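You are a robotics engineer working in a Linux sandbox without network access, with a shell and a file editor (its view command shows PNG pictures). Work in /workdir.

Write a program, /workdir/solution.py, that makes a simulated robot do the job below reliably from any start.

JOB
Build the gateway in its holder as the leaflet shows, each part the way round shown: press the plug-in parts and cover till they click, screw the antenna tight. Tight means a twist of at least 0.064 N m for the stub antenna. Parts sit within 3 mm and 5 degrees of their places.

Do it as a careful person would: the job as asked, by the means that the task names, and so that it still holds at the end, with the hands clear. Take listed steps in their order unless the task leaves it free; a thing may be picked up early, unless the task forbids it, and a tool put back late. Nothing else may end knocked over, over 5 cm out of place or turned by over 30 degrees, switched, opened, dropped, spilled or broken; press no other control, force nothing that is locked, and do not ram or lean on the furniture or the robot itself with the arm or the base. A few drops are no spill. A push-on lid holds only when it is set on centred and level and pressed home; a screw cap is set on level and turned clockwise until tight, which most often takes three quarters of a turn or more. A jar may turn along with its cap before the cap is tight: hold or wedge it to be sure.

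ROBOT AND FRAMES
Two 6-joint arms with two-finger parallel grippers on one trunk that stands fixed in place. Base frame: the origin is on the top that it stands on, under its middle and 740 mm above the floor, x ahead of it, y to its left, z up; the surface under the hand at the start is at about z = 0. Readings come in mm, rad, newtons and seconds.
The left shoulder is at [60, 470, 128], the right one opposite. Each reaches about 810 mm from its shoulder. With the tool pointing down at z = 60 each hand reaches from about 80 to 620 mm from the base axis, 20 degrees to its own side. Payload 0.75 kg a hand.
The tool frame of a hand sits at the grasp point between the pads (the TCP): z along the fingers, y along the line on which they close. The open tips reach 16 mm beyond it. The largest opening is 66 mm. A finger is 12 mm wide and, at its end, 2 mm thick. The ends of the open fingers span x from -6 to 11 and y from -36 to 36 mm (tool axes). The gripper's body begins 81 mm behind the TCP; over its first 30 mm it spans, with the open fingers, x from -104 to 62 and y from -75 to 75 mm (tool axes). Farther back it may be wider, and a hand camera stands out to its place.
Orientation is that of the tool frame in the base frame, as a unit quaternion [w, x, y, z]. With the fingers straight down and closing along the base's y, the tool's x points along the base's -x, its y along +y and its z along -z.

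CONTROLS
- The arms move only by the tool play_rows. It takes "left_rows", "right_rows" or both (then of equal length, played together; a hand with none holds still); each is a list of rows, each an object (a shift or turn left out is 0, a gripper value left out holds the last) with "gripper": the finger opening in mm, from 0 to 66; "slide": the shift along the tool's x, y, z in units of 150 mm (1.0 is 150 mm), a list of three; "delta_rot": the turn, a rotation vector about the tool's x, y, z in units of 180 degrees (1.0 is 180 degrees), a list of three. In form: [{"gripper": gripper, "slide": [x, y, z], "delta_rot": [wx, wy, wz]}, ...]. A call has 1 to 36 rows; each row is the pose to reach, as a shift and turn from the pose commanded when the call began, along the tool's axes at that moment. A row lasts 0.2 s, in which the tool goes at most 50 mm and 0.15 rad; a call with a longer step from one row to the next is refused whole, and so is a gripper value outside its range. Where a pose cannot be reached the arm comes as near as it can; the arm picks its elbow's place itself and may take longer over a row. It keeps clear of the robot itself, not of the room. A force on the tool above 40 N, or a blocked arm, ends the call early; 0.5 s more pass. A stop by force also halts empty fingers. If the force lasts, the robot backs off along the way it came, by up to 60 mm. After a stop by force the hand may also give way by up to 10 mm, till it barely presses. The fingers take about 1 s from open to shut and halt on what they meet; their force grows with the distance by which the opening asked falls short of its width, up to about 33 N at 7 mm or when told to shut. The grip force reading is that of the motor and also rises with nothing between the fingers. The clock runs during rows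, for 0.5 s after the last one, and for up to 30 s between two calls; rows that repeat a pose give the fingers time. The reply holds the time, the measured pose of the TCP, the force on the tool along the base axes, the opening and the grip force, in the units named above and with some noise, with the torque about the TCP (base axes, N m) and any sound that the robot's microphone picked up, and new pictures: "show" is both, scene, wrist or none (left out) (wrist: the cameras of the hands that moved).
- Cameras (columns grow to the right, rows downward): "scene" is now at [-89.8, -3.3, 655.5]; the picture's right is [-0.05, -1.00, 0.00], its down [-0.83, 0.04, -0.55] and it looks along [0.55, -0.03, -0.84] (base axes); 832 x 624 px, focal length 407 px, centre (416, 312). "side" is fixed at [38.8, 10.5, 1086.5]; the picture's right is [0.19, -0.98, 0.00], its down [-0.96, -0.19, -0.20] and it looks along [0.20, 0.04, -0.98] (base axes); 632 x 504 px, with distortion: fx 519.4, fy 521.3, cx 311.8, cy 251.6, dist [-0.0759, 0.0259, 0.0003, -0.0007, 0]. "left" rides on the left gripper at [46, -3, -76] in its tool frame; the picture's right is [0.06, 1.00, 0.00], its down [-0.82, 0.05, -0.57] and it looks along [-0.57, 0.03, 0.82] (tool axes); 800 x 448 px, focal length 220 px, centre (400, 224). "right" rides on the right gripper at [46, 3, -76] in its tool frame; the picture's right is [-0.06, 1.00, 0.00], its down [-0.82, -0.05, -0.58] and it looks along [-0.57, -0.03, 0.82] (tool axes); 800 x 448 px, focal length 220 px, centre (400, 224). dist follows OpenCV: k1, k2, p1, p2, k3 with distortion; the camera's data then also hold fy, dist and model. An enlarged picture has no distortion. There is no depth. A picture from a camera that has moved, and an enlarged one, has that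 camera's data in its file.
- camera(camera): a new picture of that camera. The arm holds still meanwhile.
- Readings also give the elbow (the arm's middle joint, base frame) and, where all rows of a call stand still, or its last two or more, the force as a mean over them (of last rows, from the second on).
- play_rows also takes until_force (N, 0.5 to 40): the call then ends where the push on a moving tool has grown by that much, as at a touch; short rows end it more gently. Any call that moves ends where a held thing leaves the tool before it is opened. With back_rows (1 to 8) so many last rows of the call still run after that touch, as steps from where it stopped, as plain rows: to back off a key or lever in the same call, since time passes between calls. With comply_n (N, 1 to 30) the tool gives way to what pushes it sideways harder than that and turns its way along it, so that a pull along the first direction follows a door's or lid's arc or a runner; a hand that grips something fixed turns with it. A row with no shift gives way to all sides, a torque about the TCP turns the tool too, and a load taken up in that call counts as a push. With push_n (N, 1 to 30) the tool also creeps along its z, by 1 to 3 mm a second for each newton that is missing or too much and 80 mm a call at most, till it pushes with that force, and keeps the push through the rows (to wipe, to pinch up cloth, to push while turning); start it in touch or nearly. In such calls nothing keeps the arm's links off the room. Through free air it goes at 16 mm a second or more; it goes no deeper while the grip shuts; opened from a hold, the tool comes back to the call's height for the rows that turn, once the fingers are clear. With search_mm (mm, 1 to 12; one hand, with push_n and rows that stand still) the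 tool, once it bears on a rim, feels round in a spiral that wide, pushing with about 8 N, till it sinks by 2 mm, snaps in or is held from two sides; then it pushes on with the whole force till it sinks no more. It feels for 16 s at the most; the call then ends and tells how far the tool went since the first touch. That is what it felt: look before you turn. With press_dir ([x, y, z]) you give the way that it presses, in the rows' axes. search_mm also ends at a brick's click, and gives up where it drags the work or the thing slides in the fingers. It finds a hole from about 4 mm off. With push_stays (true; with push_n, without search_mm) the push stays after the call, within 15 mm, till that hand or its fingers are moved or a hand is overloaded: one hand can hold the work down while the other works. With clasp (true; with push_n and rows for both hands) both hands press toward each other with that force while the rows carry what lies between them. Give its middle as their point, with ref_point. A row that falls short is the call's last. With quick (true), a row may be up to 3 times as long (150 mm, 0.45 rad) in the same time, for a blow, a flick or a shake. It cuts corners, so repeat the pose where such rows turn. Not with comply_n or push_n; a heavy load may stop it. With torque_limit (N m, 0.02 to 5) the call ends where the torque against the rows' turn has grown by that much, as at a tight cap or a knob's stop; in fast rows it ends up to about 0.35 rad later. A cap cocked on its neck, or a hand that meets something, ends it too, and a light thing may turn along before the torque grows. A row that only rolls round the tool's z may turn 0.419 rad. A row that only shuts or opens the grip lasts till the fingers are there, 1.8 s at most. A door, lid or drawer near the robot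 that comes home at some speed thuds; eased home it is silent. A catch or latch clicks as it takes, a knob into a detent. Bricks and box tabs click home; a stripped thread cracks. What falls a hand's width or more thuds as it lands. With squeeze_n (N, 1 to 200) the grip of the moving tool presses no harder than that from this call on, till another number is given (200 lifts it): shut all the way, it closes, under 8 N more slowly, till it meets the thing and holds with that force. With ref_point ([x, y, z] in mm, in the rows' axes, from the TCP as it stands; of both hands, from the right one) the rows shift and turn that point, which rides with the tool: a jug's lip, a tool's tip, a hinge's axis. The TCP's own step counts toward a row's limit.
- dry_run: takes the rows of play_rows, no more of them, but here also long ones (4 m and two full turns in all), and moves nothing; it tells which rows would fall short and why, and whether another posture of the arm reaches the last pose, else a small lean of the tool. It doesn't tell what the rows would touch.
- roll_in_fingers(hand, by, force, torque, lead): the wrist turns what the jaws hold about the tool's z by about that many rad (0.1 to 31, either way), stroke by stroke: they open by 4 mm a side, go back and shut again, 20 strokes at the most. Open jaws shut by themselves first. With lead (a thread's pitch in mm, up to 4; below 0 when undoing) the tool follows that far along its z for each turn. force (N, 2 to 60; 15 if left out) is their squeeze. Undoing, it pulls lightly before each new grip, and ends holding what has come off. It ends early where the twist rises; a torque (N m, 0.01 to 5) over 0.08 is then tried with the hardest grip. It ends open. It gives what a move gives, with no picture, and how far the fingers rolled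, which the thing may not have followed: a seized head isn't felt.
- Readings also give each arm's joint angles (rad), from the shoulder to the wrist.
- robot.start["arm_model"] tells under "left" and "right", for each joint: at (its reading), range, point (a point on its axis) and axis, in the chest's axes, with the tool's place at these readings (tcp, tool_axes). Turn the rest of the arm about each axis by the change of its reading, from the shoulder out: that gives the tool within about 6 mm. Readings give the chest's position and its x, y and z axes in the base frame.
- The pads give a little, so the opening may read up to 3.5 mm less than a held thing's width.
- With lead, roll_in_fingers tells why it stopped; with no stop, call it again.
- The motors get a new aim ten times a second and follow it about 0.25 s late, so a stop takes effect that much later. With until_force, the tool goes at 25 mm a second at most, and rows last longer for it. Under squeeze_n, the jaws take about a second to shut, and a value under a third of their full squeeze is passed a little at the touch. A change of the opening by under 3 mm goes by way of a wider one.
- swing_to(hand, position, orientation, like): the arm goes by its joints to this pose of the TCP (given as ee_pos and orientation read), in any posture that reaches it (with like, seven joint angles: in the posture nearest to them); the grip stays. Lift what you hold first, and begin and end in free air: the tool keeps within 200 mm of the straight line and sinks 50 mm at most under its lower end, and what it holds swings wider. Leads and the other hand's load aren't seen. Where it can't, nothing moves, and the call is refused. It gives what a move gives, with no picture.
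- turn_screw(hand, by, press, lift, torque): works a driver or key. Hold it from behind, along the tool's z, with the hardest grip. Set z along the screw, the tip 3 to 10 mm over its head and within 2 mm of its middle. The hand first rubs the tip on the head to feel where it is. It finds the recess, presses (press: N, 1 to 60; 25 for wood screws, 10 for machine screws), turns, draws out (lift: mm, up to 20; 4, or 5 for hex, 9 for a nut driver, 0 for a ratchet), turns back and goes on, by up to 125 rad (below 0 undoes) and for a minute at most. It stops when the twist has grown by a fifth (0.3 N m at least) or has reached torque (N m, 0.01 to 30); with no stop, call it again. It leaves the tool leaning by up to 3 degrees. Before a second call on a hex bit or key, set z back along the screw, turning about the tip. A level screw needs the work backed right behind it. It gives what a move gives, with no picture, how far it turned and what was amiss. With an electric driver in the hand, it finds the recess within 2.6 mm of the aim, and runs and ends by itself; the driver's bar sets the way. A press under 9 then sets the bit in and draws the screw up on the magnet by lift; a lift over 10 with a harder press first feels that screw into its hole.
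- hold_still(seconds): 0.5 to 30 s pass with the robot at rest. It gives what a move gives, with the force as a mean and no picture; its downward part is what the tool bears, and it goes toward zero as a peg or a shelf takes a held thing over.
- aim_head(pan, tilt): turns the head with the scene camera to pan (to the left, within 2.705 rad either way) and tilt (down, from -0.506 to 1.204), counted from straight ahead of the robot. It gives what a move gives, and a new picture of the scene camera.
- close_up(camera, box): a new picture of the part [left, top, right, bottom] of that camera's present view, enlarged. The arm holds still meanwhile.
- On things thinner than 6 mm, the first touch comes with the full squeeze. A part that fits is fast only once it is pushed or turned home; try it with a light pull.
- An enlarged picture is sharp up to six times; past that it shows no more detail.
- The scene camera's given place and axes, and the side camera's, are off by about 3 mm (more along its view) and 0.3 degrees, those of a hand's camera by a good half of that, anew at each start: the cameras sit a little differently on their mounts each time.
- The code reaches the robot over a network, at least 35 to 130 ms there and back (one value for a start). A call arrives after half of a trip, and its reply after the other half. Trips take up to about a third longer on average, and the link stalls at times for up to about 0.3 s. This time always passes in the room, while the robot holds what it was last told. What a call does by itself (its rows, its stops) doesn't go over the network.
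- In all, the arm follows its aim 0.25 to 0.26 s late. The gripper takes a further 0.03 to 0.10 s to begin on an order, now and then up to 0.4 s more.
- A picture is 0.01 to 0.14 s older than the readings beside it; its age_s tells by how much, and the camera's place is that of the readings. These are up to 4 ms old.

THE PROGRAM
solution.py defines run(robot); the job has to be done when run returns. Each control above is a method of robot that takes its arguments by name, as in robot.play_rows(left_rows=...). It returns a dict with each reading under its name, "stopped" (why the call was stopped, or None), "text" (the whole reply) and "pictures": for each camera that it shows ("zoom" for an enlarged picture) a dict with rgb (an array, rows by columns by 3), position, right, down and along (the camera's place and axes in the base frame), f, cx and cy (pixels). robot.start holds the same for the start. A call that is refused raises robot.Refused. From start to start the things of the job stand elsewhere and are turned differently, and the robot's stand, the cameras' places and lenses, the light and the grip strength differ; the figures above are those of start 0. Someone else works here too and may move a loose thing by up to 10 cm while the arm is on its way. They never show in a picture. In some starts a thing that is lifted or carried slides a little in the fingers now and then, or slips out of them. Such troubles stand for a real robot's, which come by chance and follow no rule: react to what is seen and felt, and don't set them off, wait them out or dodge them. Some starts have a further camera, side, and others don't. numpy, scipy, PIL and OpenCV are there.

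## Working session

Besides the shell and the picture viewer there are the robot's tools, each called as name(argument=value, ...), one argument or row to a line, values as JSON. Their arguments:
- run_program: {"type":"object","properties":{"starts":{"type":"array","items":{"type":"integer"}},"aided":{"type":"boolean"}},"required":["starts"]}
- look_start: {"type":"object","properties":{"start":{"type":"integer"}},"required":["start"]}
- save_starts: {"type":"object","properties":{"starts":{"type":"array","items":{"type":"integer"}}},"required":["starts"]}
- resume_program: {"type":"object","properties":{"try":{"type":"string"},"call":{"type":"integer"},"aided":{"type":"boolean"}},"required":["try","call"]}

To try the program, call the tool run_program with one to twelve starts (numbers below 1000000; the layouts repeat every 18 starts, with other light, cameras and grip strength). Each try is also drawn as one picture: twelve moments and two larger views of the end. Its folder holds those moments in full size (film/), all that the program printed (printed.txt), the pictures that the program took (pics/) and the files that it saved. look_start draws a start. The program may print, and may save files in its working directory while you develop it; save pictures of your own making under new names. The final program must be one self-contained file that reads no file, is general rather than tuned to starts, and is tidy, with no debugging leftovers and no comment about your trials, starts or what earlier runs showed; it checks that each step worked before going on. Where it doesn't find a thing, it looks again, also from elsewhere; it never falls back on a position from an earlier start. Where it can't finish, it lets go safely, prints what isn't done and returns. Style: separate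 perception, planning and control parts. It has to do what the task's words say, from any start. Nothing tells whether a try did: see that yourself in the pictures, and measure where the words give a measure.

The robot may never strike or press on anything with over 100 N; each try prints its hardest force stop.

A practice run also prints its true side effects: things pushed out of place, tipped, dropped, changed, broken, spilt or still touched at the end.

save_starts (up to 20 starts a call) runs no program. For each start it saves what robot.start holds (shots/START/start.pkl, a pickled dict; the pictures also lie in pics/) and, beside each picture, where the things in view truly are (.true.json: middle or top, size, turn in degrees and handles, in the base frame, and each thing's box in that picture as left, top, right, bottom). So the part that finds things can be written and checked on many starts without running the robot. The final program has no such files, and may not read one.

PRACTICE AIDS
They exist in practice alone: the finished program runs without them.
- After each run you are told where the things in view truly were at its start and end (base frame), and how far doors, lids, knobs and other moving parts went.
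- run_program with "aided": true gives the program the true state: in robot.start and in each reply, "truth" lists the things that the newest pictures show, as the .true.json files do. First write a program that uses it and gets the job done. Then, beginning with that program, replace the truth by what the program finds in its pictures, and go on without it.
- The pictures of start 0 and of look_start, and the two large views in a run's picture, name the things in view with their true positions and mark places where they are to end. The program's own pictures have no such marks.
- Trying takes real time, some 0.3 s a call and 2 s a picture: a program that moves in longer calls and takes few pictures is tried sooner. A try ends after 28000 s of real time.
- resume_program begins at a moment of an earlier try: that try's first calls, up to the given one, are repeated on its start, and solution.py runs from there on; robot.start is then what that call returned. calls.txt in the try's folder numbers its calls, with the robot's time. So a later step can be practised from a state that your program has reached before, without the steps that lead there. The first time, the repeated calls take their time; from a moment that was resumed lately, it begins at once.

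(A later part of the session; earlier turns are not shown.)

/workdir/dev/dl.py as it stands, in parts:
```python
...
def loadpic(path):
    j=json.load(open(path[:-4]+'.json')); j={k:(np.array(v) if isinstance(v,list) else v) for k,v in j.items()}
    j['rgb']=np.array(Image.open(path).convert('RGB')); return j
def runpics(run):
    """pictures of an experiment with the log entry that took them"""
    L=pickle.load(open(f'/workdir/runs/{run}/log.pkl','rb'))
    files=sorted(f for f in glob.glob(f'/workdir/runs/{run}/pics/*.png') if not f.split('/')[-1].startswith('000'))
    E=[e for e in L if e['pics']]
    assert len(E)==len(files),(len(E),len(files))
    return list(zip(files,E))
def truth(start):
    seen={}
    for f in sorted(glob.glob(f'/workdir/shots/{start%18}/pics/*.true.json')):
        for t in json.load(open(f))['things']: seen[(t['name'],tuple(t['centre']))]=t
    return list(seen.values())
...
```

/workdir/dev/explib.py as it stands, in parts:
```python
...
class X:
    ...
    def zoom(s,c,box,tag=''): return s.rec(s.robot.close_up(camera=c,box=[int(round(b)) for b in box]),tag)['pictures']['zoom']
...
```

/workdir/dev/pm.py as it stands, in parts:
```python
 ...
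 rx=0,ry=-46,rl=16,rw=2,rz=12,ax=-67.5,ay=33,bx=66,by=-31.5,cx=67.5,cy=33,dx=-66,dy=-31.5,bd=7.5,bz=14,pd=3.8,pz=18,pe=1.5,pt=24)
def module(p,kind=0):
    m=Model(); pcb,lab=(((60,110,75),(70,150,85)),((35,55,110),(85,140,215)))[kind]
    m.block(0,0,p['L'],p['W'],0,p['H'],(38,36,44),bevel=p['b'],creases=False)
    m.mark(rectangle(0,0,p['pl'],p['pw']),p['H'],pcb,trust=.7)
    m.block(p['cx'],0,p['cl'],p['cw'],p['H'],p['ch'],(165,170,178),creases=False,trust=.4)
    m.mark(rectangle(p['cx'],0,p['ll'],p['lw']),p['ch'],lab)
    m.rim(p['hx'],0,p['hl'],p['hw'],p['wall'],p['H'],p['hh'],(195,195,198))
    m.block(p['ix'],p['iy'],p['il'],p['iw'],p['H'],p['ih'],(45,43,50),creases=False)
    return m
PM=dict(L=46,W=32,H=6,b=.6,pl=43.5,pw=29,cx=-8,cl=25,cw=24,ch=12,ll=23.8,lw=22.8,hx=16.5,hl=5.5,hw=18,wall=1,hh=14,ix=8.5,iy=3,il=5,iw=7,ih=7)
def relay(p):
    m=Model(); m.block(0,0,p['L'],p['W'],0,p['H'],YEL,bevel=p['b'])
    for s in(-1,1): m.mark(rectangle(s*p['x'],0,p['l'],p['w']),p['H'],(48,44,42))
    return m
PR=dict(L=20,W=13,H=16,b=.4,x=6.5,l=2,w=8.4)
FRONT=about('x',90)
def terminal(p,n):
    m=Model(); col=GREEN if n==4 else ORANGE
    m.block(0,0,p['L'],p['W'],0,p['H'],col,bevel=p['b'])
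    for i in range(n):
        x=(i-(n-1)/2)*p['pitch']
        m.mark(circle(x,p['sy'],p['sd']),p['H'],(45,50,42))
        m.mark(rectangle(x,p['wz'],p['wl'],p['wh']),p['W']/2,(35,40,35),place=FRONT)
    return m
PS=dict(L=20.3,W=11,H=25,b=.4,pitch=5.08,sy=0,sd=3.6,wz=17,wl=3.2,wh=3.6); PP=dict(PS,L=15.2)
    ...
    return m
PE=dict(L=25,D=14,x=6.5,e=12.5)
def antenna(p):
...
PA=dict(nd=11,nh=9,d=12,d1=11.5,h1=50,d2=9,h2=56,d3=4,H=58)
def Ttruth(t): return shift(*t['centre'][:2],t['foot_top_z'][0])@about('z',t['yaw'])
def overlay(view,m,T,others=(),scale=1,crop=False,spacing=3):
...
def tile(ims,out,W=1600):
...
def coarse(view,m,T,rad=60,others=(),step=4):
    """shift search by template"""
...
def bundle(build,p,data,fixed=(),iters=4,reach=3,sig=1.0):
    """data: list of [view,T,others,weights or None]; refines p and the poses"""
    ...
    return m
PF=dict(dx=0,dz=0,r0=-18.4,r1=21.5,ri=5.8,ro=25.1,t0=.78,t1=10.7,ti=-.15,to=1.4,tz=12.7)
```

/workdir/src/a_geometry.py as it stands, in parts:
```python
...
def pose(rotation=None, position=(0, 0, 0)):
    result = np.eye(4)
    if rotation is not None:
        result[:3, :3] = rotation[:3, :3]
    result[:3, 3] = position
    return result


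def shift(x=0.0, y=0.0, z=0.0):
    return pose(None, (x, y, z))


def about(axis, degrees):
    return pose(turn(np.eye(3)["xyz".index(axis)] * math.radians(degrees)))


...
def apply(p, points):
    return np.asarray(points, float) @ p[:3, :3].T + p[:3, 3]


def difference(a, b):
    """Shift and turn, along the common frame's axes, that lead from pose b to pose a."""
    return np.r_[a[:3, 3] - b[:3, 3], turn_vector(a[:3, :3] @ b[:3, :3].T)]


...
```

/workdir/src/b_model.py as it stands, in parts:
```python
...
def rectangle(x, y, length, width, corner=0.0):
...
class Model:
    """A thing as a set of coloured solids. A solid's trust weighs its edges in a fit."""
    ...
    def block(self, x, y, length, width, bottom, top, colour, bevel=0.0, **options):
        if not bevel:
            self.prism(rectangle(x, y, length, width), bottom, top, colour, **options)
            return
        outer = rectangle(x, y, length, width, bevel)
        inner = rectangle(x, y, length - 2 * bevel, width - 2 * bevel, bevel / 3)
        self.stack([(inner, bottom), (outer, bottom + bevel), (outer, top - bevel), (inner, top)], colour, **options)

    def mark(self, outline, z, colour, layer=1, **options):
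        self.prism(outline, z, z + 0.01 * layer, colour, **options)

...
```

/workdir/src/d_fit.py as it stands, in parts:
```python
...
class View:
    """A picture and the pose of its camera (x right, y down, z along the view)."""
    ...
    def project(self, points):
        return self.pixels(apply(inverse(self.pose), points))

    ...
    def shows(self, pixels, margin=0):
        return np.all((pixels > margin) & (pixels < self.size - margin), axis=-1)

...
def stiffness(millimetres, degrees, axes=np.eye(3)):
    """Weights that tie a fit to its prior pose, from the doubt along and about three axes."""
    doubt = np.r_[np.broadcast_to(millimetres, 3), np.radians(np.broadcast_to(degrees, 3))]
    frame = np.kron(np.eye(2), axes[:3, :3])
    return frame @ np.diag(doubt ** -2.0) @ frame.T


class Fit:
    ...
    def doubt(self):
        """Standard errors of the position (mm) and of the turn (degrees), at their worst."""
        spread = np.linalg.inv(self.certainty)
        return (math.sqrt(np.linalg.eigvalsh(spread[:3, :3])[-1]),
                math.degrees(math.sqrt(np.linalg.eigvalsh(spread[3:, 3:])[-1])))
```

View /workdir/view/a.png

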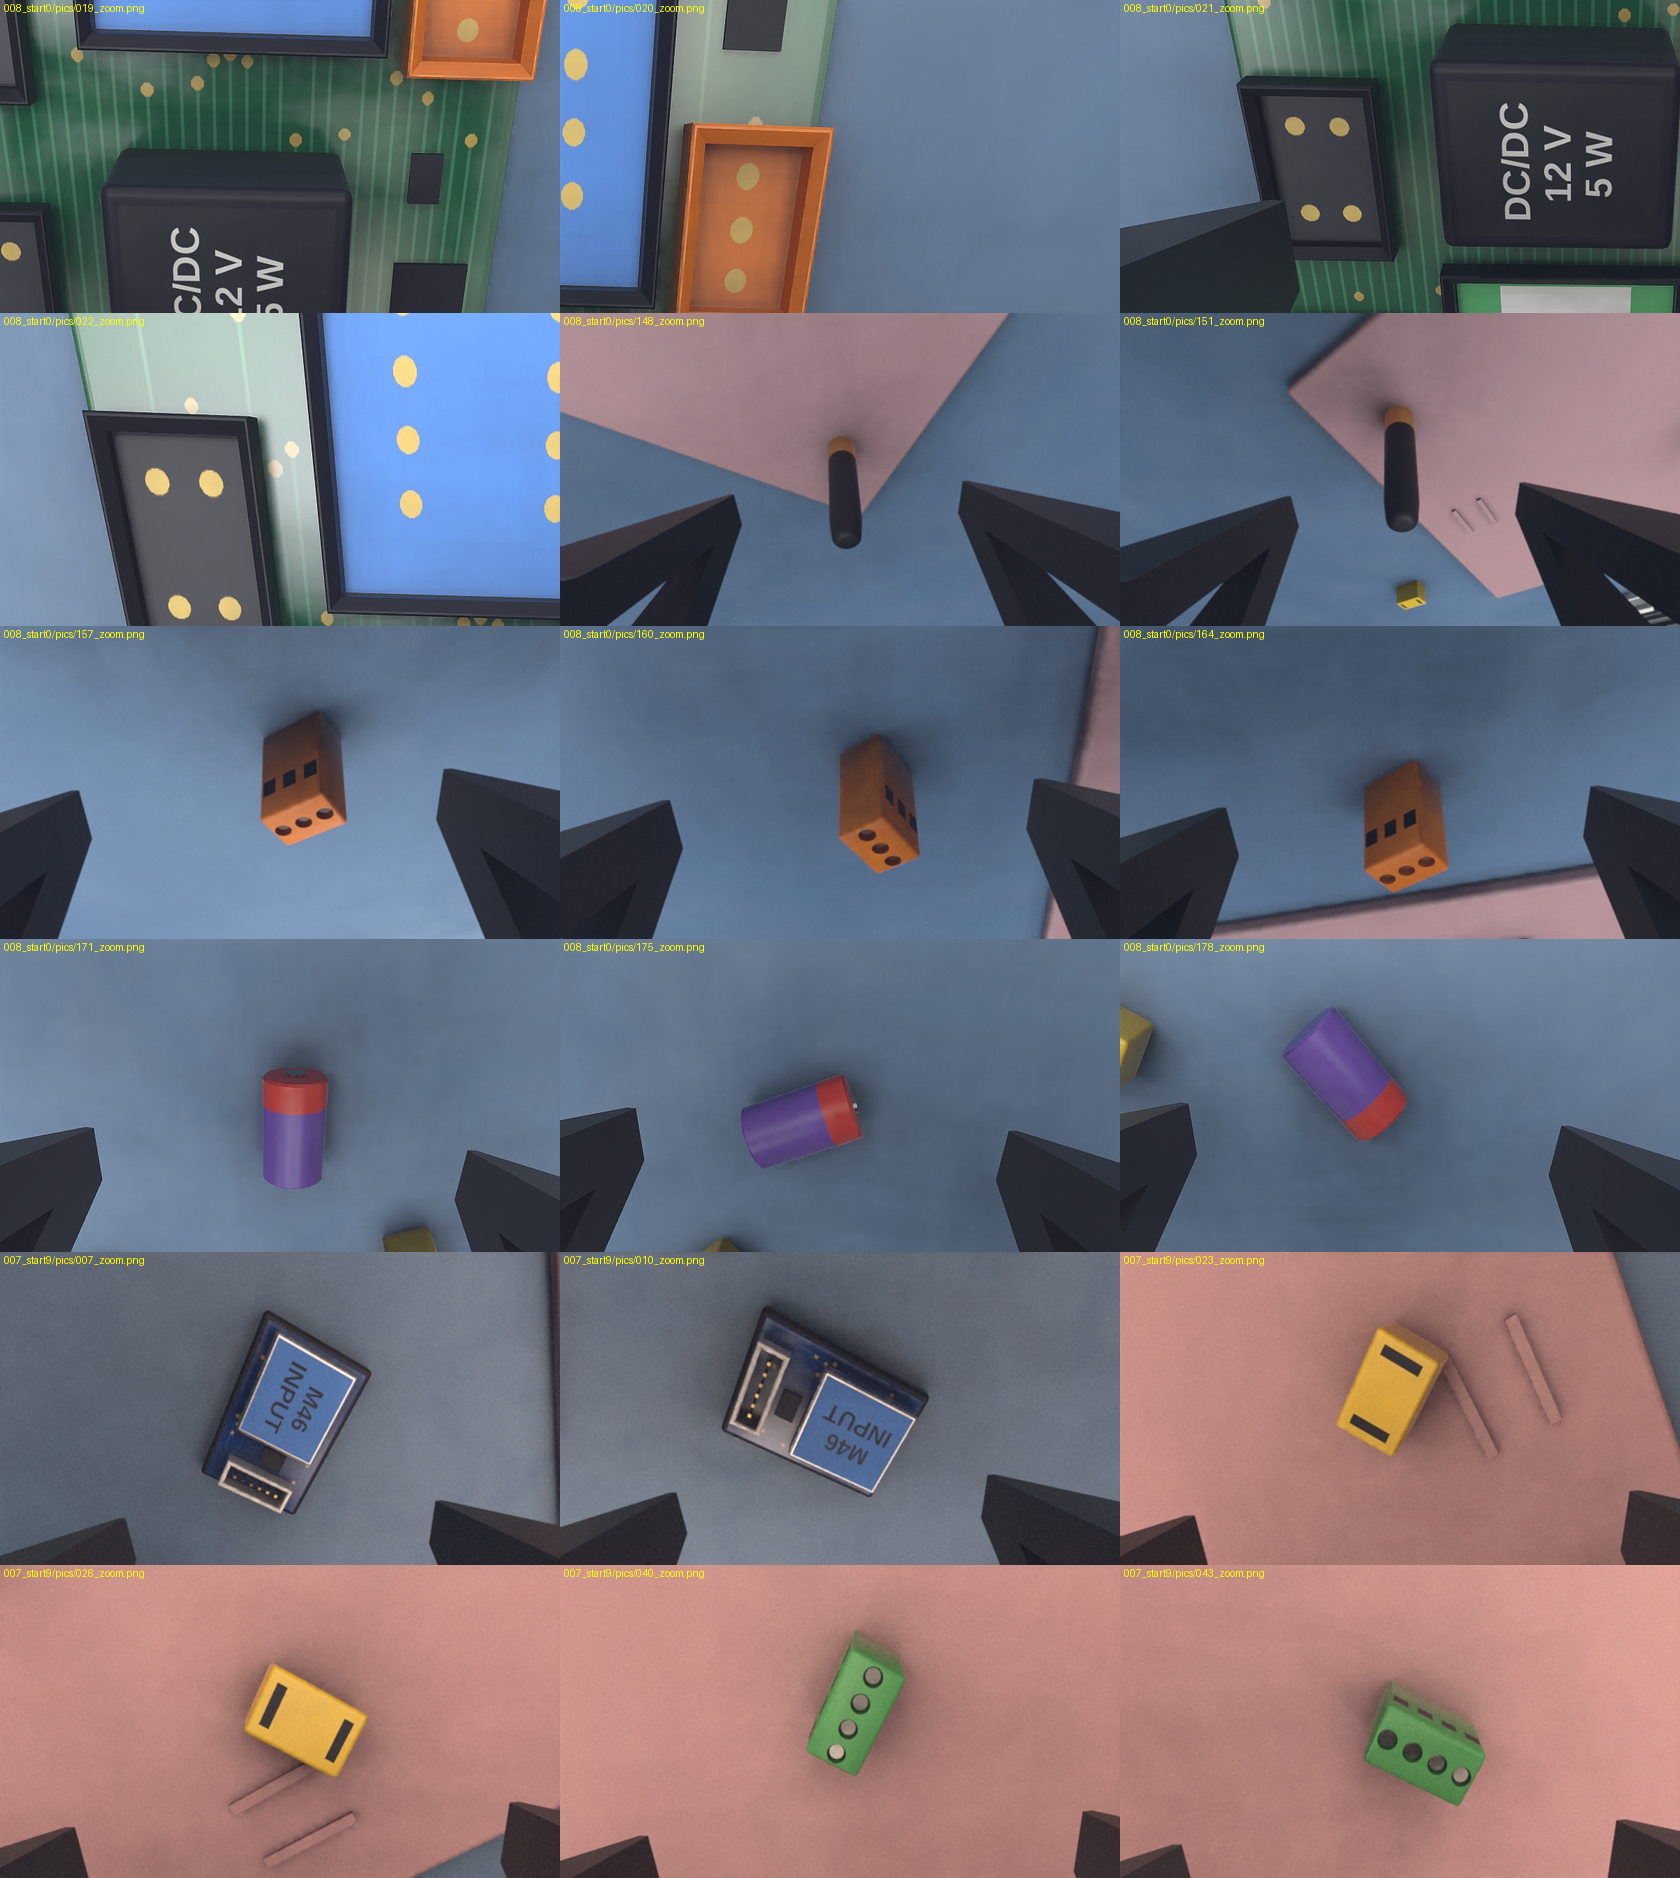

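```bash
cd /workdir/dev && python3 - <<'E'
s=open('pm.py').read()
s=s.replace("""        m.mark(rectangle(x,p['wz'],p['wl'],p['wh']),p['W']/2,(35,40,35),place=FRONT)
""","""        for pl in(FRONT,about('z',180)@FRONT): m.mark(rectangle(x,p['wz'],p['wl'],p['wh']),p['W']/2,(35,40,35),place=pl)
""")
s=s.replace("PF=dict(dx=0,dz=0,","PF=dict(dx=-2.3,dz=3.2,")
open('pm.py','w').write(s)
E
cat > t8.py <<'E'
from pm import *
def items(name):
    out=[]
    for run,st in(('007_start9',9),('008_start0',0)):
        out+=[(st,f) for f,e in runpics(run) if e['tag']==name and 'zoom' in f]
    return out
def gather(name,m,its,minscore=.4):
    data=[]
    for st,f in its:
        v=View(loadpic(f)); best=None
        for t in [t for t in truth(st) if t['name']==name]:
            T=Ttruth(t)
            if not v.shows(v.project(T[:3,3]),-100) or np.linalg.norm(T[:3,3]-v.pose[:3,3])>260: continue
            for dz in(-8,0,8):
                try: T1=coarse(v,m,shift(0,0,dz)@T,140)
                except Exception as e: continue
                ft=Fit(m,[(v,[])],T1,stiffness(15,4),(16,10,6,4,3),spacing=4)
                if best is None or ft.score>best.score: best=ft; T0=T
        if best is None: continue
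        print(f[-30:],round(best.score,2),difference(best.pose,T0)*[1,1,1,57.3,57.3,57.3],np.round(best.doubt(),2))
        if best.score>minscore: data.append([v,best.pose,[],stiffness(30,3),best.pose])
    return data
ims=[]
Z11=[(11,f) for f in sorted(glob.glob('../runs/006_start11/pics/*zoom.png'))[25:]]; Z0=[(0,f) for f in sorted(glob.glob('../runs/006_start0/pics/*zoom.png'))[25:]]
for name,b,p,fx,ex in(('relay',relay,PR,('L',),[]),('signal terminal',lambda p:terminal(p,4),PS,('pitch',),[]),('power terminal',lambda p:terminal(p,3),PP,('pitch',),[]),
   ('backup cell',cell,PE,('D',),[]),('stub antenna',antenna,PA,('H',),[]),('input module',lambda p:module(p,1),PM,('L','W'),Z11),('radio module',lambda p:module(p,0),PM,('L','W'),Z11+Z0)):
    print('==',name); data=gather(name,b(p),items(name)+ex)
    if not data: continue
    p=bundle(b,p,data,fixed=fx,iters=5); ims+=[overlay(d[0],b(p),d[1],crop=True,scale=1) for d in data[:5]]
tile(ims,'../view/a.png')
E
python3 t8.py | grep -v '^[0-3] score'
```

```text
== relay
s/007_start9/pics/023_zoom.png 0.63 [ 2.07  3.46  4.47 -8.21 -3.58 -0.7 ] [0.38 0.29]
s/007_start9/pics/026_zoom.png 0.49 [ 1.29  5.96  4.3   2.53 -3.3   0.27] [0.61 1.55]
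s/007_start9/pics/029_zoom.png 0.67 [ 2.4   4.06  3.03 -5.89 -6.9  -0.84] [0.38 0.37]
s/007_start9/pics/033_zoom.png 0.63 [ 2.25  4.07  5.59 -4.92 -4.58 -0.84] [0.53 0.75]
4 score 0.68 0.51 step 0.02
W=12.64, H=15.70(±0.33), b=0.41, x=6.55, l=1.98, w=7.96
== signal terminal
s/007_start9/pics/040_zoom.png 0.78 [ 1.99  5.25  1.44  0.72 -2.04 -0.16] [0.4  0.26]
s/007_start9/pics/043_zoom.png 0.76 [ 1.64  6.57  0.34  1.84 -0.67  0.01] [0.35 0.38]
s/007_start9/pics/046_zoom.png 0.72 [-1.41  8.7  -0.79  4.11  3.18 -0.52] [0.46 0.45]
s/007_start9/pics/050_zoom.png 0.73 [ 0.5   5.77  1.33  0.24 -0.97 -0.22] [0.35 0.4 ]
4 score 0.783 0.73 step 0.01
L=20.20(±0.08), W=10.90, H=25.09(±0.58), b=0.52, sy=0.01, sd=3.66, wz=16.52(±0.48), wl=3.13(±0.11), wh=4.57(±0.32)
== power terminal
s/007_start9/pics/054_zoom.png 0.87 [-0.43  6.74  1.05  0.84 -0.9   0.08] [0.4  0.28]
s/007_start9/pics/057_zoom.png 0.87 [-0.4   6.77  0.8   0.81 -0.89  0.14] [0.41 0.29]
s/008_start0/pics/157_zoom.png 0.73 [ 1.35 -5.93  1.49 -1.72  0.27  2.03] [0.35 0.5 ]
s/008_start0/pics/160_zoom.png 0.79 [ 7.38 -5.98  3.7  -1.49 -0.68  0.59] [0.37 0.46]
s/008_start0/pics/164_zoom.png 0.84 [10.93 -2.12  4.08 -0.98 -1.27  0.67] [0.3  0.44]
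4 score 0.834 0.79 step 0.01
L=14.96(±0.09), W=10.83(±0.07), H=24.74(±0.20), b=0.38, sy=0.03, sd=3.58, wz=16.57(±0.17), wl=3.04(±0.07), wh=4.03(±0.09)
== backup cell
s/008_start0/pics/171_zoom.png 0.66 [-3.14 -8.59 -2.04  0.77 -3.33  1.82] [0.59 3.39]
s/008_start0/pics/175_zoom.png 0.69 [ -2.96 -13.06  -4.6   -2.67  -1.25   1.78] [0.55 3.84]
s/008_start0/pics/178_zoom.png 0.72 [ -4.76 -13.51   5.89  -5.75  -0.87   0.9 ] [0.74 3.3 ]
s/008_start0/pics/181_zoom.png 0.72 [  0.95 -10.67  -0.96  -0.18  -2.93   1.17] [0.44 3.55]
4 score 0.861 0.8 step 0.08
L=23.81(±0.82), x=5.43(±0.41), e=11.19(±0.41)
== stub antenna
s/008_start0/pics/148_zoom.png 0.84 [ 3.55 -5.78  8.09 -4.8  -1.09  0.18] [1.27 3.67]
s/008_start0/pics/151_zoom.png 0.85 [-2.08 -1.72  3.1   1.68 -0.31  0.81] [0.84 3.53]
4 score 0.872 0.87 step 0.22
nd=11.58(±0.40), nh=9.64(±0.66), d=11.84(±0.34), d1=11.39(±0.45), h1=49.55(±0.84), d2=9.55(±0.41), h2=56.14(±0.82), d3=4.00(±1.00)
== input module
s/007_start9/pics/007_zoom.png 0.61 [ 1.71  4.37  1.44 -1.17  0.34 -0.17] [0.15 0.39]
s/007_start9/pics/010_zoom.png 0.46 [ 0.64  4.77  1.02 -2.3  -4.38 -0.26] [0.15 0.29]
s/007_start9/pics/014_zoom.png 0.58 [ 0.88  3.37  2.02 -1.63  2.1  -0.24] [0.13 0.43]
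s/007_start9/pics/017_zoom.png 0.57 [ 1.65  4.09  2.29  3.72  3.24 -0.31] [0.15 0.31]
/006_start11/pics/091_zoom.png 0.51 [ 7.17 -5.57  5.43 -0.21 -1.17  2.03] [0.3  0.38]
/006_start11/pics/094_zoom.png 0.55 [ 2.95 -3.93  6.61 -1.1   4.09  3.5 ] [0.23 0.47]
/006_start11/pics/098_zoom.png 0.46 [ 1.55 -6.87  3.43  1.5   2.49  4.26] [0.24 0.33]
/006_start11/pics/101_zoom.png 0.44 [ 4.97 -8.6   3.48 -0.65 -9.76  2.33] [0.28 0.36]
4 score 0.613 0.53 step 0.5
H=7.02(±0.12), b=0.98, pl=43.37(±0.08), pw=29.24, cx=-7.97, cl=24.94(±0.08), cw=23.37(±0.13), ch=13.91(±0.10), ll=23.56, lw=21.56, hx=17.20, hl=5.59, hw=17.94(±0.06), wall=1.05, hh=14.35(±0.11), ix=8.87(±0.06), iy=2.16(±0.11), il=4.97(±0.12), iw=7.56(±0.22), ih=7.15(±0.36)
== radio module
/006_start11/pics/074_zoom.png 0.52 [ 5.91  7.54  5.78 -1.47 -6.14  3.26] [0.23 0.4 ]
/006_start11/pics/078_zoom.png 0.5 [ 1.91  5.41  7.68 -4.69  1.19  3.02] [0.21 0.4 ]
/006_start11/pics/081_zoom.png 0.51 [ 4.88  3.83  4.2   0.32 -4.24  3.52] [0.24 0.4 ]
/006_start11/pics/085_zoom.png 0.48 [ 8.19  6.15  5.68  5.44 -9.49  3.81] [0.22 0.44]
s/006_start0/pics/075_zoom.png 0.51 [ 3.86 -4.66  3.47  5.26 -2.15  1.49] [0.23 0.46]
s/006_start0/pics/079_zoom.png 0.53 [ 4.5  -6.04  1.62 -2.49 -4.4   0.69] [0.26 0.41]
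s/006_start0/pics/082_zoom.png 0.52 [ 2.73 -7.72  2.29 -9.89 -1.15  0.11] [0.23 0.35]
s/006_start0/pics/086_zoom.png 0.58 [ 2.38 -5.93  1.17 -2.2  -1.02  0.79] [0.22 0.38]
4 score 0.716 0.65 step 0.29
H=7.39(±0.08), b=0.94, pl=43.15(±0.08), pw=29.07, cx=-7.84, cl=25.09(±0.09), cw=23.10(±0.09), ch=14.12(±0.07), ll=23.64, lw=21.27, hx=17.33, hl=5.56, hw=18.01, wall=1.10, hh=14.34(±0.08), ix=9.39(±0.06), iy=1.93(±0.11), il=5.04(±0.13), iw=6.30(±0.21), ih=8.77(±0.23)
```

View /workdir/view/a.png

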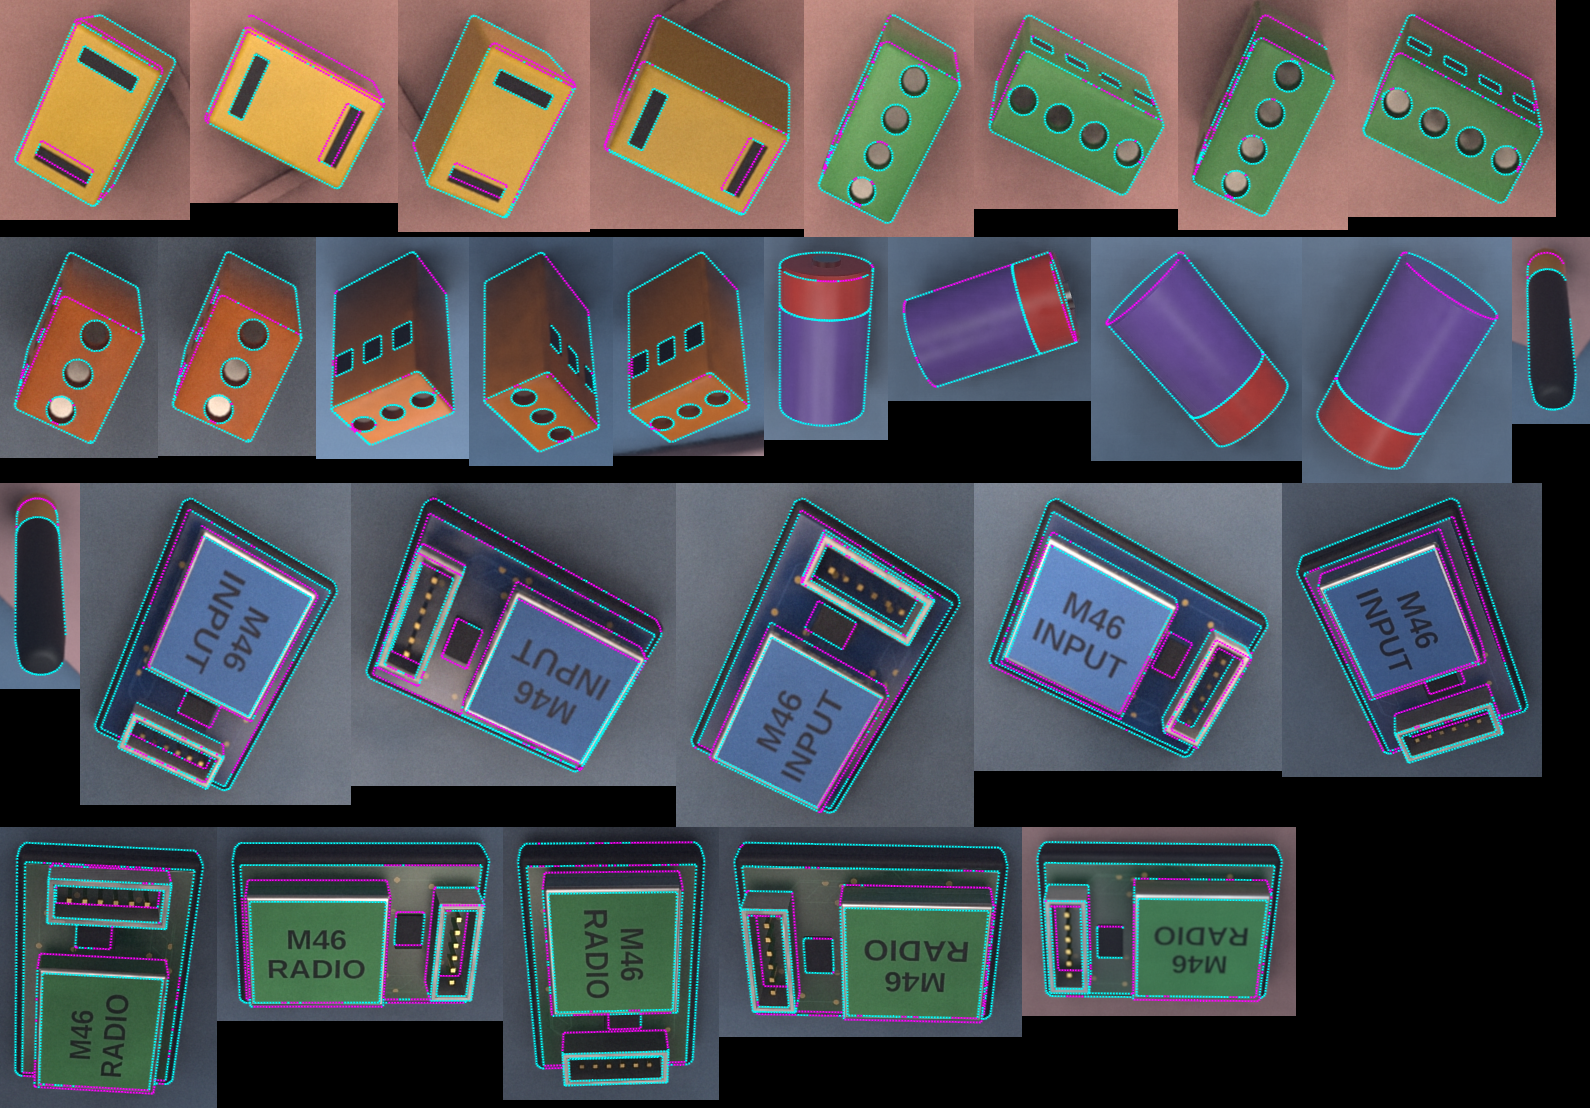

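```bash
cd /workdir/dev && python3 - <<'E'
s=open('pm.py').read()
a=s.index('def module(p'); b=s.index('def relay(p')
s=s[:a]+'''def module(p,kind=0):
    m=Model(); pcb,lab=(((55,85,62),(72,135,78)),((35,50,90),(85,130,195)))[kind]
    m.block(0,0,p['L'],p['W'],0,p['H'],(38,36,44),bevel=p['b'],creases=False)
    m.mark(rectangle(0,0,p['pl'],p['pw']),p['H'],pcb,trust=.3)
    m.block(p['cx'],0,p['cl'],p['cw'],p['H'],p['ch'],(70,72,78),creases=False,trust=.1)
    m.mark(rectangle(p['cx'],0,p['cl'],p['cw']),p['ch'],(170,172,178),trust=.3)
    m.mark(rectangle(p['cx'],0,p['ll'],p['lw']),p['ch'],lab,2)
    m.block(p['hx'],0,p['hl']+2*p['wall'],p['hw']+2*p['wall'],p['H'],p['hh'],(70,72,75),creases=False,trust=.1)
    m.mark(rectangle(p['hx'],0,p['hl']+2*p['wall'],p['hw']+2*p['wall']),p['hh'],(190,188,185))
    m.mark(rectangle(p['hx'],0,p['hl'],p['hw']),p['hh'],(48,48,50),2)
    return m
PM=dict(L=46,W=32,H=7.3,b=.9,pl=43.2,pw=29.1,cx=-7.9,cl=25,cw=23,ch=14,ll=23.6,lw=21.4,hx=17.3,hl=5.6,hw=18,wall=1.05,hh=14.2)
'''+s[b:]
s=s.replace("PR=dict(L=20,W=13,H=16,b=.4,x=6.5,l=2,w=8.4)","PR=dict(L=20,W=13,H=16,b=.5,x=6.0,l=2,w=8)")
s=s.replace("PE=dict(L=25,D=14,x=6.5,e=12.5)","PE=dict(L=25,D=14.5,x=5.5,e=11.5)")
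open('pm.py','w').write(s)
s=open('t8.py').read()
a=s.index('for name,b,p,fx,ex'); b=s.index("    print('==',name)")
s=s[:a]+"""for name,b,p,fx,ex in(('relay',relay,PR,('L',),[]),('backup cell',cell,PE,('D','L'),[]),('input module',lambda p:module(p,1),PM,('L','W'),Z11),('radio module',lambda p:module(p,0),PM,('L','W'),Z11+Z0)):\n"""+s[b:]
open('t8.py','w').write(s)
E
python3 t8.py | grep -v '^[0-3] score'; python3 - <<'E'
from pm import *
# cell socket close-up
fs=[f for f,e in runpics('008_start0') if e['tag']=='id1']
a=Image.open('../view/a.png'); ims=[np.array(a)]
p,data=pickle.load(open('board2.pkl','rb'))
for d in data[:12]:
    v,T=d[:2]; u=v.project(apply(T,[-45,29,2])); 
    s=v.focal/np.linalg.norm(v.pose[:3,3]-T[:3,3])
    if s>2.5 and v.shows(u,40):
        r=int(22*s); c=v.rgb[max(0,int(u[1])-r):int(u[1])+r,max(0,int(u[0])-r):int(u[0])+r]; ims.append(cv2.resize(c,None,fx=380/(2*r),fy=380/(2*r),interpolation=cv2.INTER_CUBIC))
tile(ims[:5],'../view/a.png')
E
```

```text
== relay
s/007_start9/pics/023_zoom.png 0.56 [ 2.18  3.9   7.36 -8.42 -1.13 -0.69] [0.4  0.51]
s/007_start9/pics/026_zoom.png 0.49 [  5.34   1.69 -12.69  -6.89   5.21  -2.14] [1.04 0.96]
s/007_start9/pics/029_zoom.png 0.57 [ 2.11  3.69  5.82 -3.41 -8.06 -1.15] [0.45 0.41]
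s/007_start9/pics/033_zoom.png 0.64 [ 1.49  4.1   2.37 -7.86 -6.36 -0.86] [0.33 0.57]
4 score 0.783 0.61 step 0.21
W=12.84, H=16.50(±0.32), b=0.18, x=7.10, l=2.05, w=8.15
== backup cell
s/008_start0/pics/171_zoom.png 0.89 [-2.05 -7.64  0.39 -0.17 -1.17  1.83] [0.43 3.21]
s/008_start0/pics/175_zoom.png 0.81 [ -4.13 -10.1   -0.08  -1.22   1.91   0.97] [0.51 3.87]
s/008_start0/pics/178_zoom.png 0.77 [ -2.19 -12.16   1.38  -3.07  -2.32   1.49] [0.73 3.39]
s/008_start0/pics/181_zoom.png 0.9 [  0.87 -11.06   0.72  -3.08  -2.02   2.14] [0.37 2.82]
4 score 0.868 0.82 step 0.01
x=5.31(±0.07), e=11.32(±0.08)
== input module
s/007_start9/pics/007_zoom.png 0.84 [ 1.81  4.45 -0.25 -0.76 -1.1  -0.25] [0.14 0.28]
s/007_start9/pics/010_zoom.png 0.81 [ 0.8   4.64  0.03  0.03 -2.09 -0.34] [0.12 0.2 ]
s/007_start9/pics/014_zoom.png 0.85 [ 0.97  3.4   0.1   0.77 -0.87 -0.14] [0.12 0.25]
s/007_start9/pics/017_zoom.png 0.81 [ 1.87  3.71 -0.38  0.73  0.06 -0.18] [0.12 0.3 ]
/006_start11/pics/091_zoom.png 0.77 [ 6.65 -6.76  2.59 -3.26 -2.49  3.36] [0.22 0.23]
/006_start11/pics/094_zoom.png 0.8 [ 4.64 -4.15  4.   -2.38 -2.16  3.51] [0.22 0.44]
/006_start11/pics/098_zoom.png 0.81 [ 1.93 -6.87  1.17 -3.13 -1.46  3.32] [0.2  0.21]
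/006_start11/pics/101_zoom.png 0.77 [ 3.39 -8.42  0.86 -3.12 -2.52  3.43] [0.18 0.25]
4 score 0.843 0.73 step 0.05
H=7.08(±0.16), b=0.82, pl=43.03(±0.09), pw=29.11(±0.07), cx=-7.80, cl=24.85, cw=22.34, ch=14.25(±0.12), ll=23.58, lw=21.07, hx=17.37, hl=5.57, hw=18.11, wall=1.07, hh=14.27(±0.12)
== radio module
/006_start11/pics/074_zoom.png 0.85 [ 5.89  7.63  4.4   1.24 -3.34  3.33] [0.17 0.24]
/006_start11/pics/078_zoom.png 0.8 [ 3.46  6.73  5.19  0.74 -3.31  3.54] [0.15 0.3 ]
/006_start11/pics/081_zoom.png 0.82 [ 5.02  3.79  2.97  1.05 -3.36  3.59] [0.2  0.23]
/006_start11/pics/085_zoom.png 0.83 [ 7.15  4.62  2.78  0.76 -4.06  3.42] [0.13 0.23]
s/006_start0/pics/075_zoom.png 0.87 [ 4.03 -6.64  0.81 -1.52 -0.03  0.63] [0.17 0.25]
s/006_start0/pics/079_zoom.png 0.82 [ 4.4  -6.06 -0.12 -2.22 -0.19  0.69] [0.2  0.27]
s/006_start0/pics/082_zoom.png 0.84 [ 3.   -5.77 -0.95 -3.13  0.34  0.82] [0.16 0.28]
s/006_start0/pics/086_zoom.png 0.85 [ 2.58 -5.99  0.06 -2.37 -0.04  0.8 ] [0.19 0.26]
4 score 0.855 0.82 step 0.02
H=7.26(±0.11), b=0.90, pl=43.05(±0.12), pw=28.99(±0.06), cx=-7.78, cl=25.01(±0.07), cw=22.57(±0.07), ch=14.15(±0.07), ll=23.61, lw=21.16, hx=17.40, hl=5.57, hw=18.07, wall=1.08, hh=14.14(±0.08)
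```

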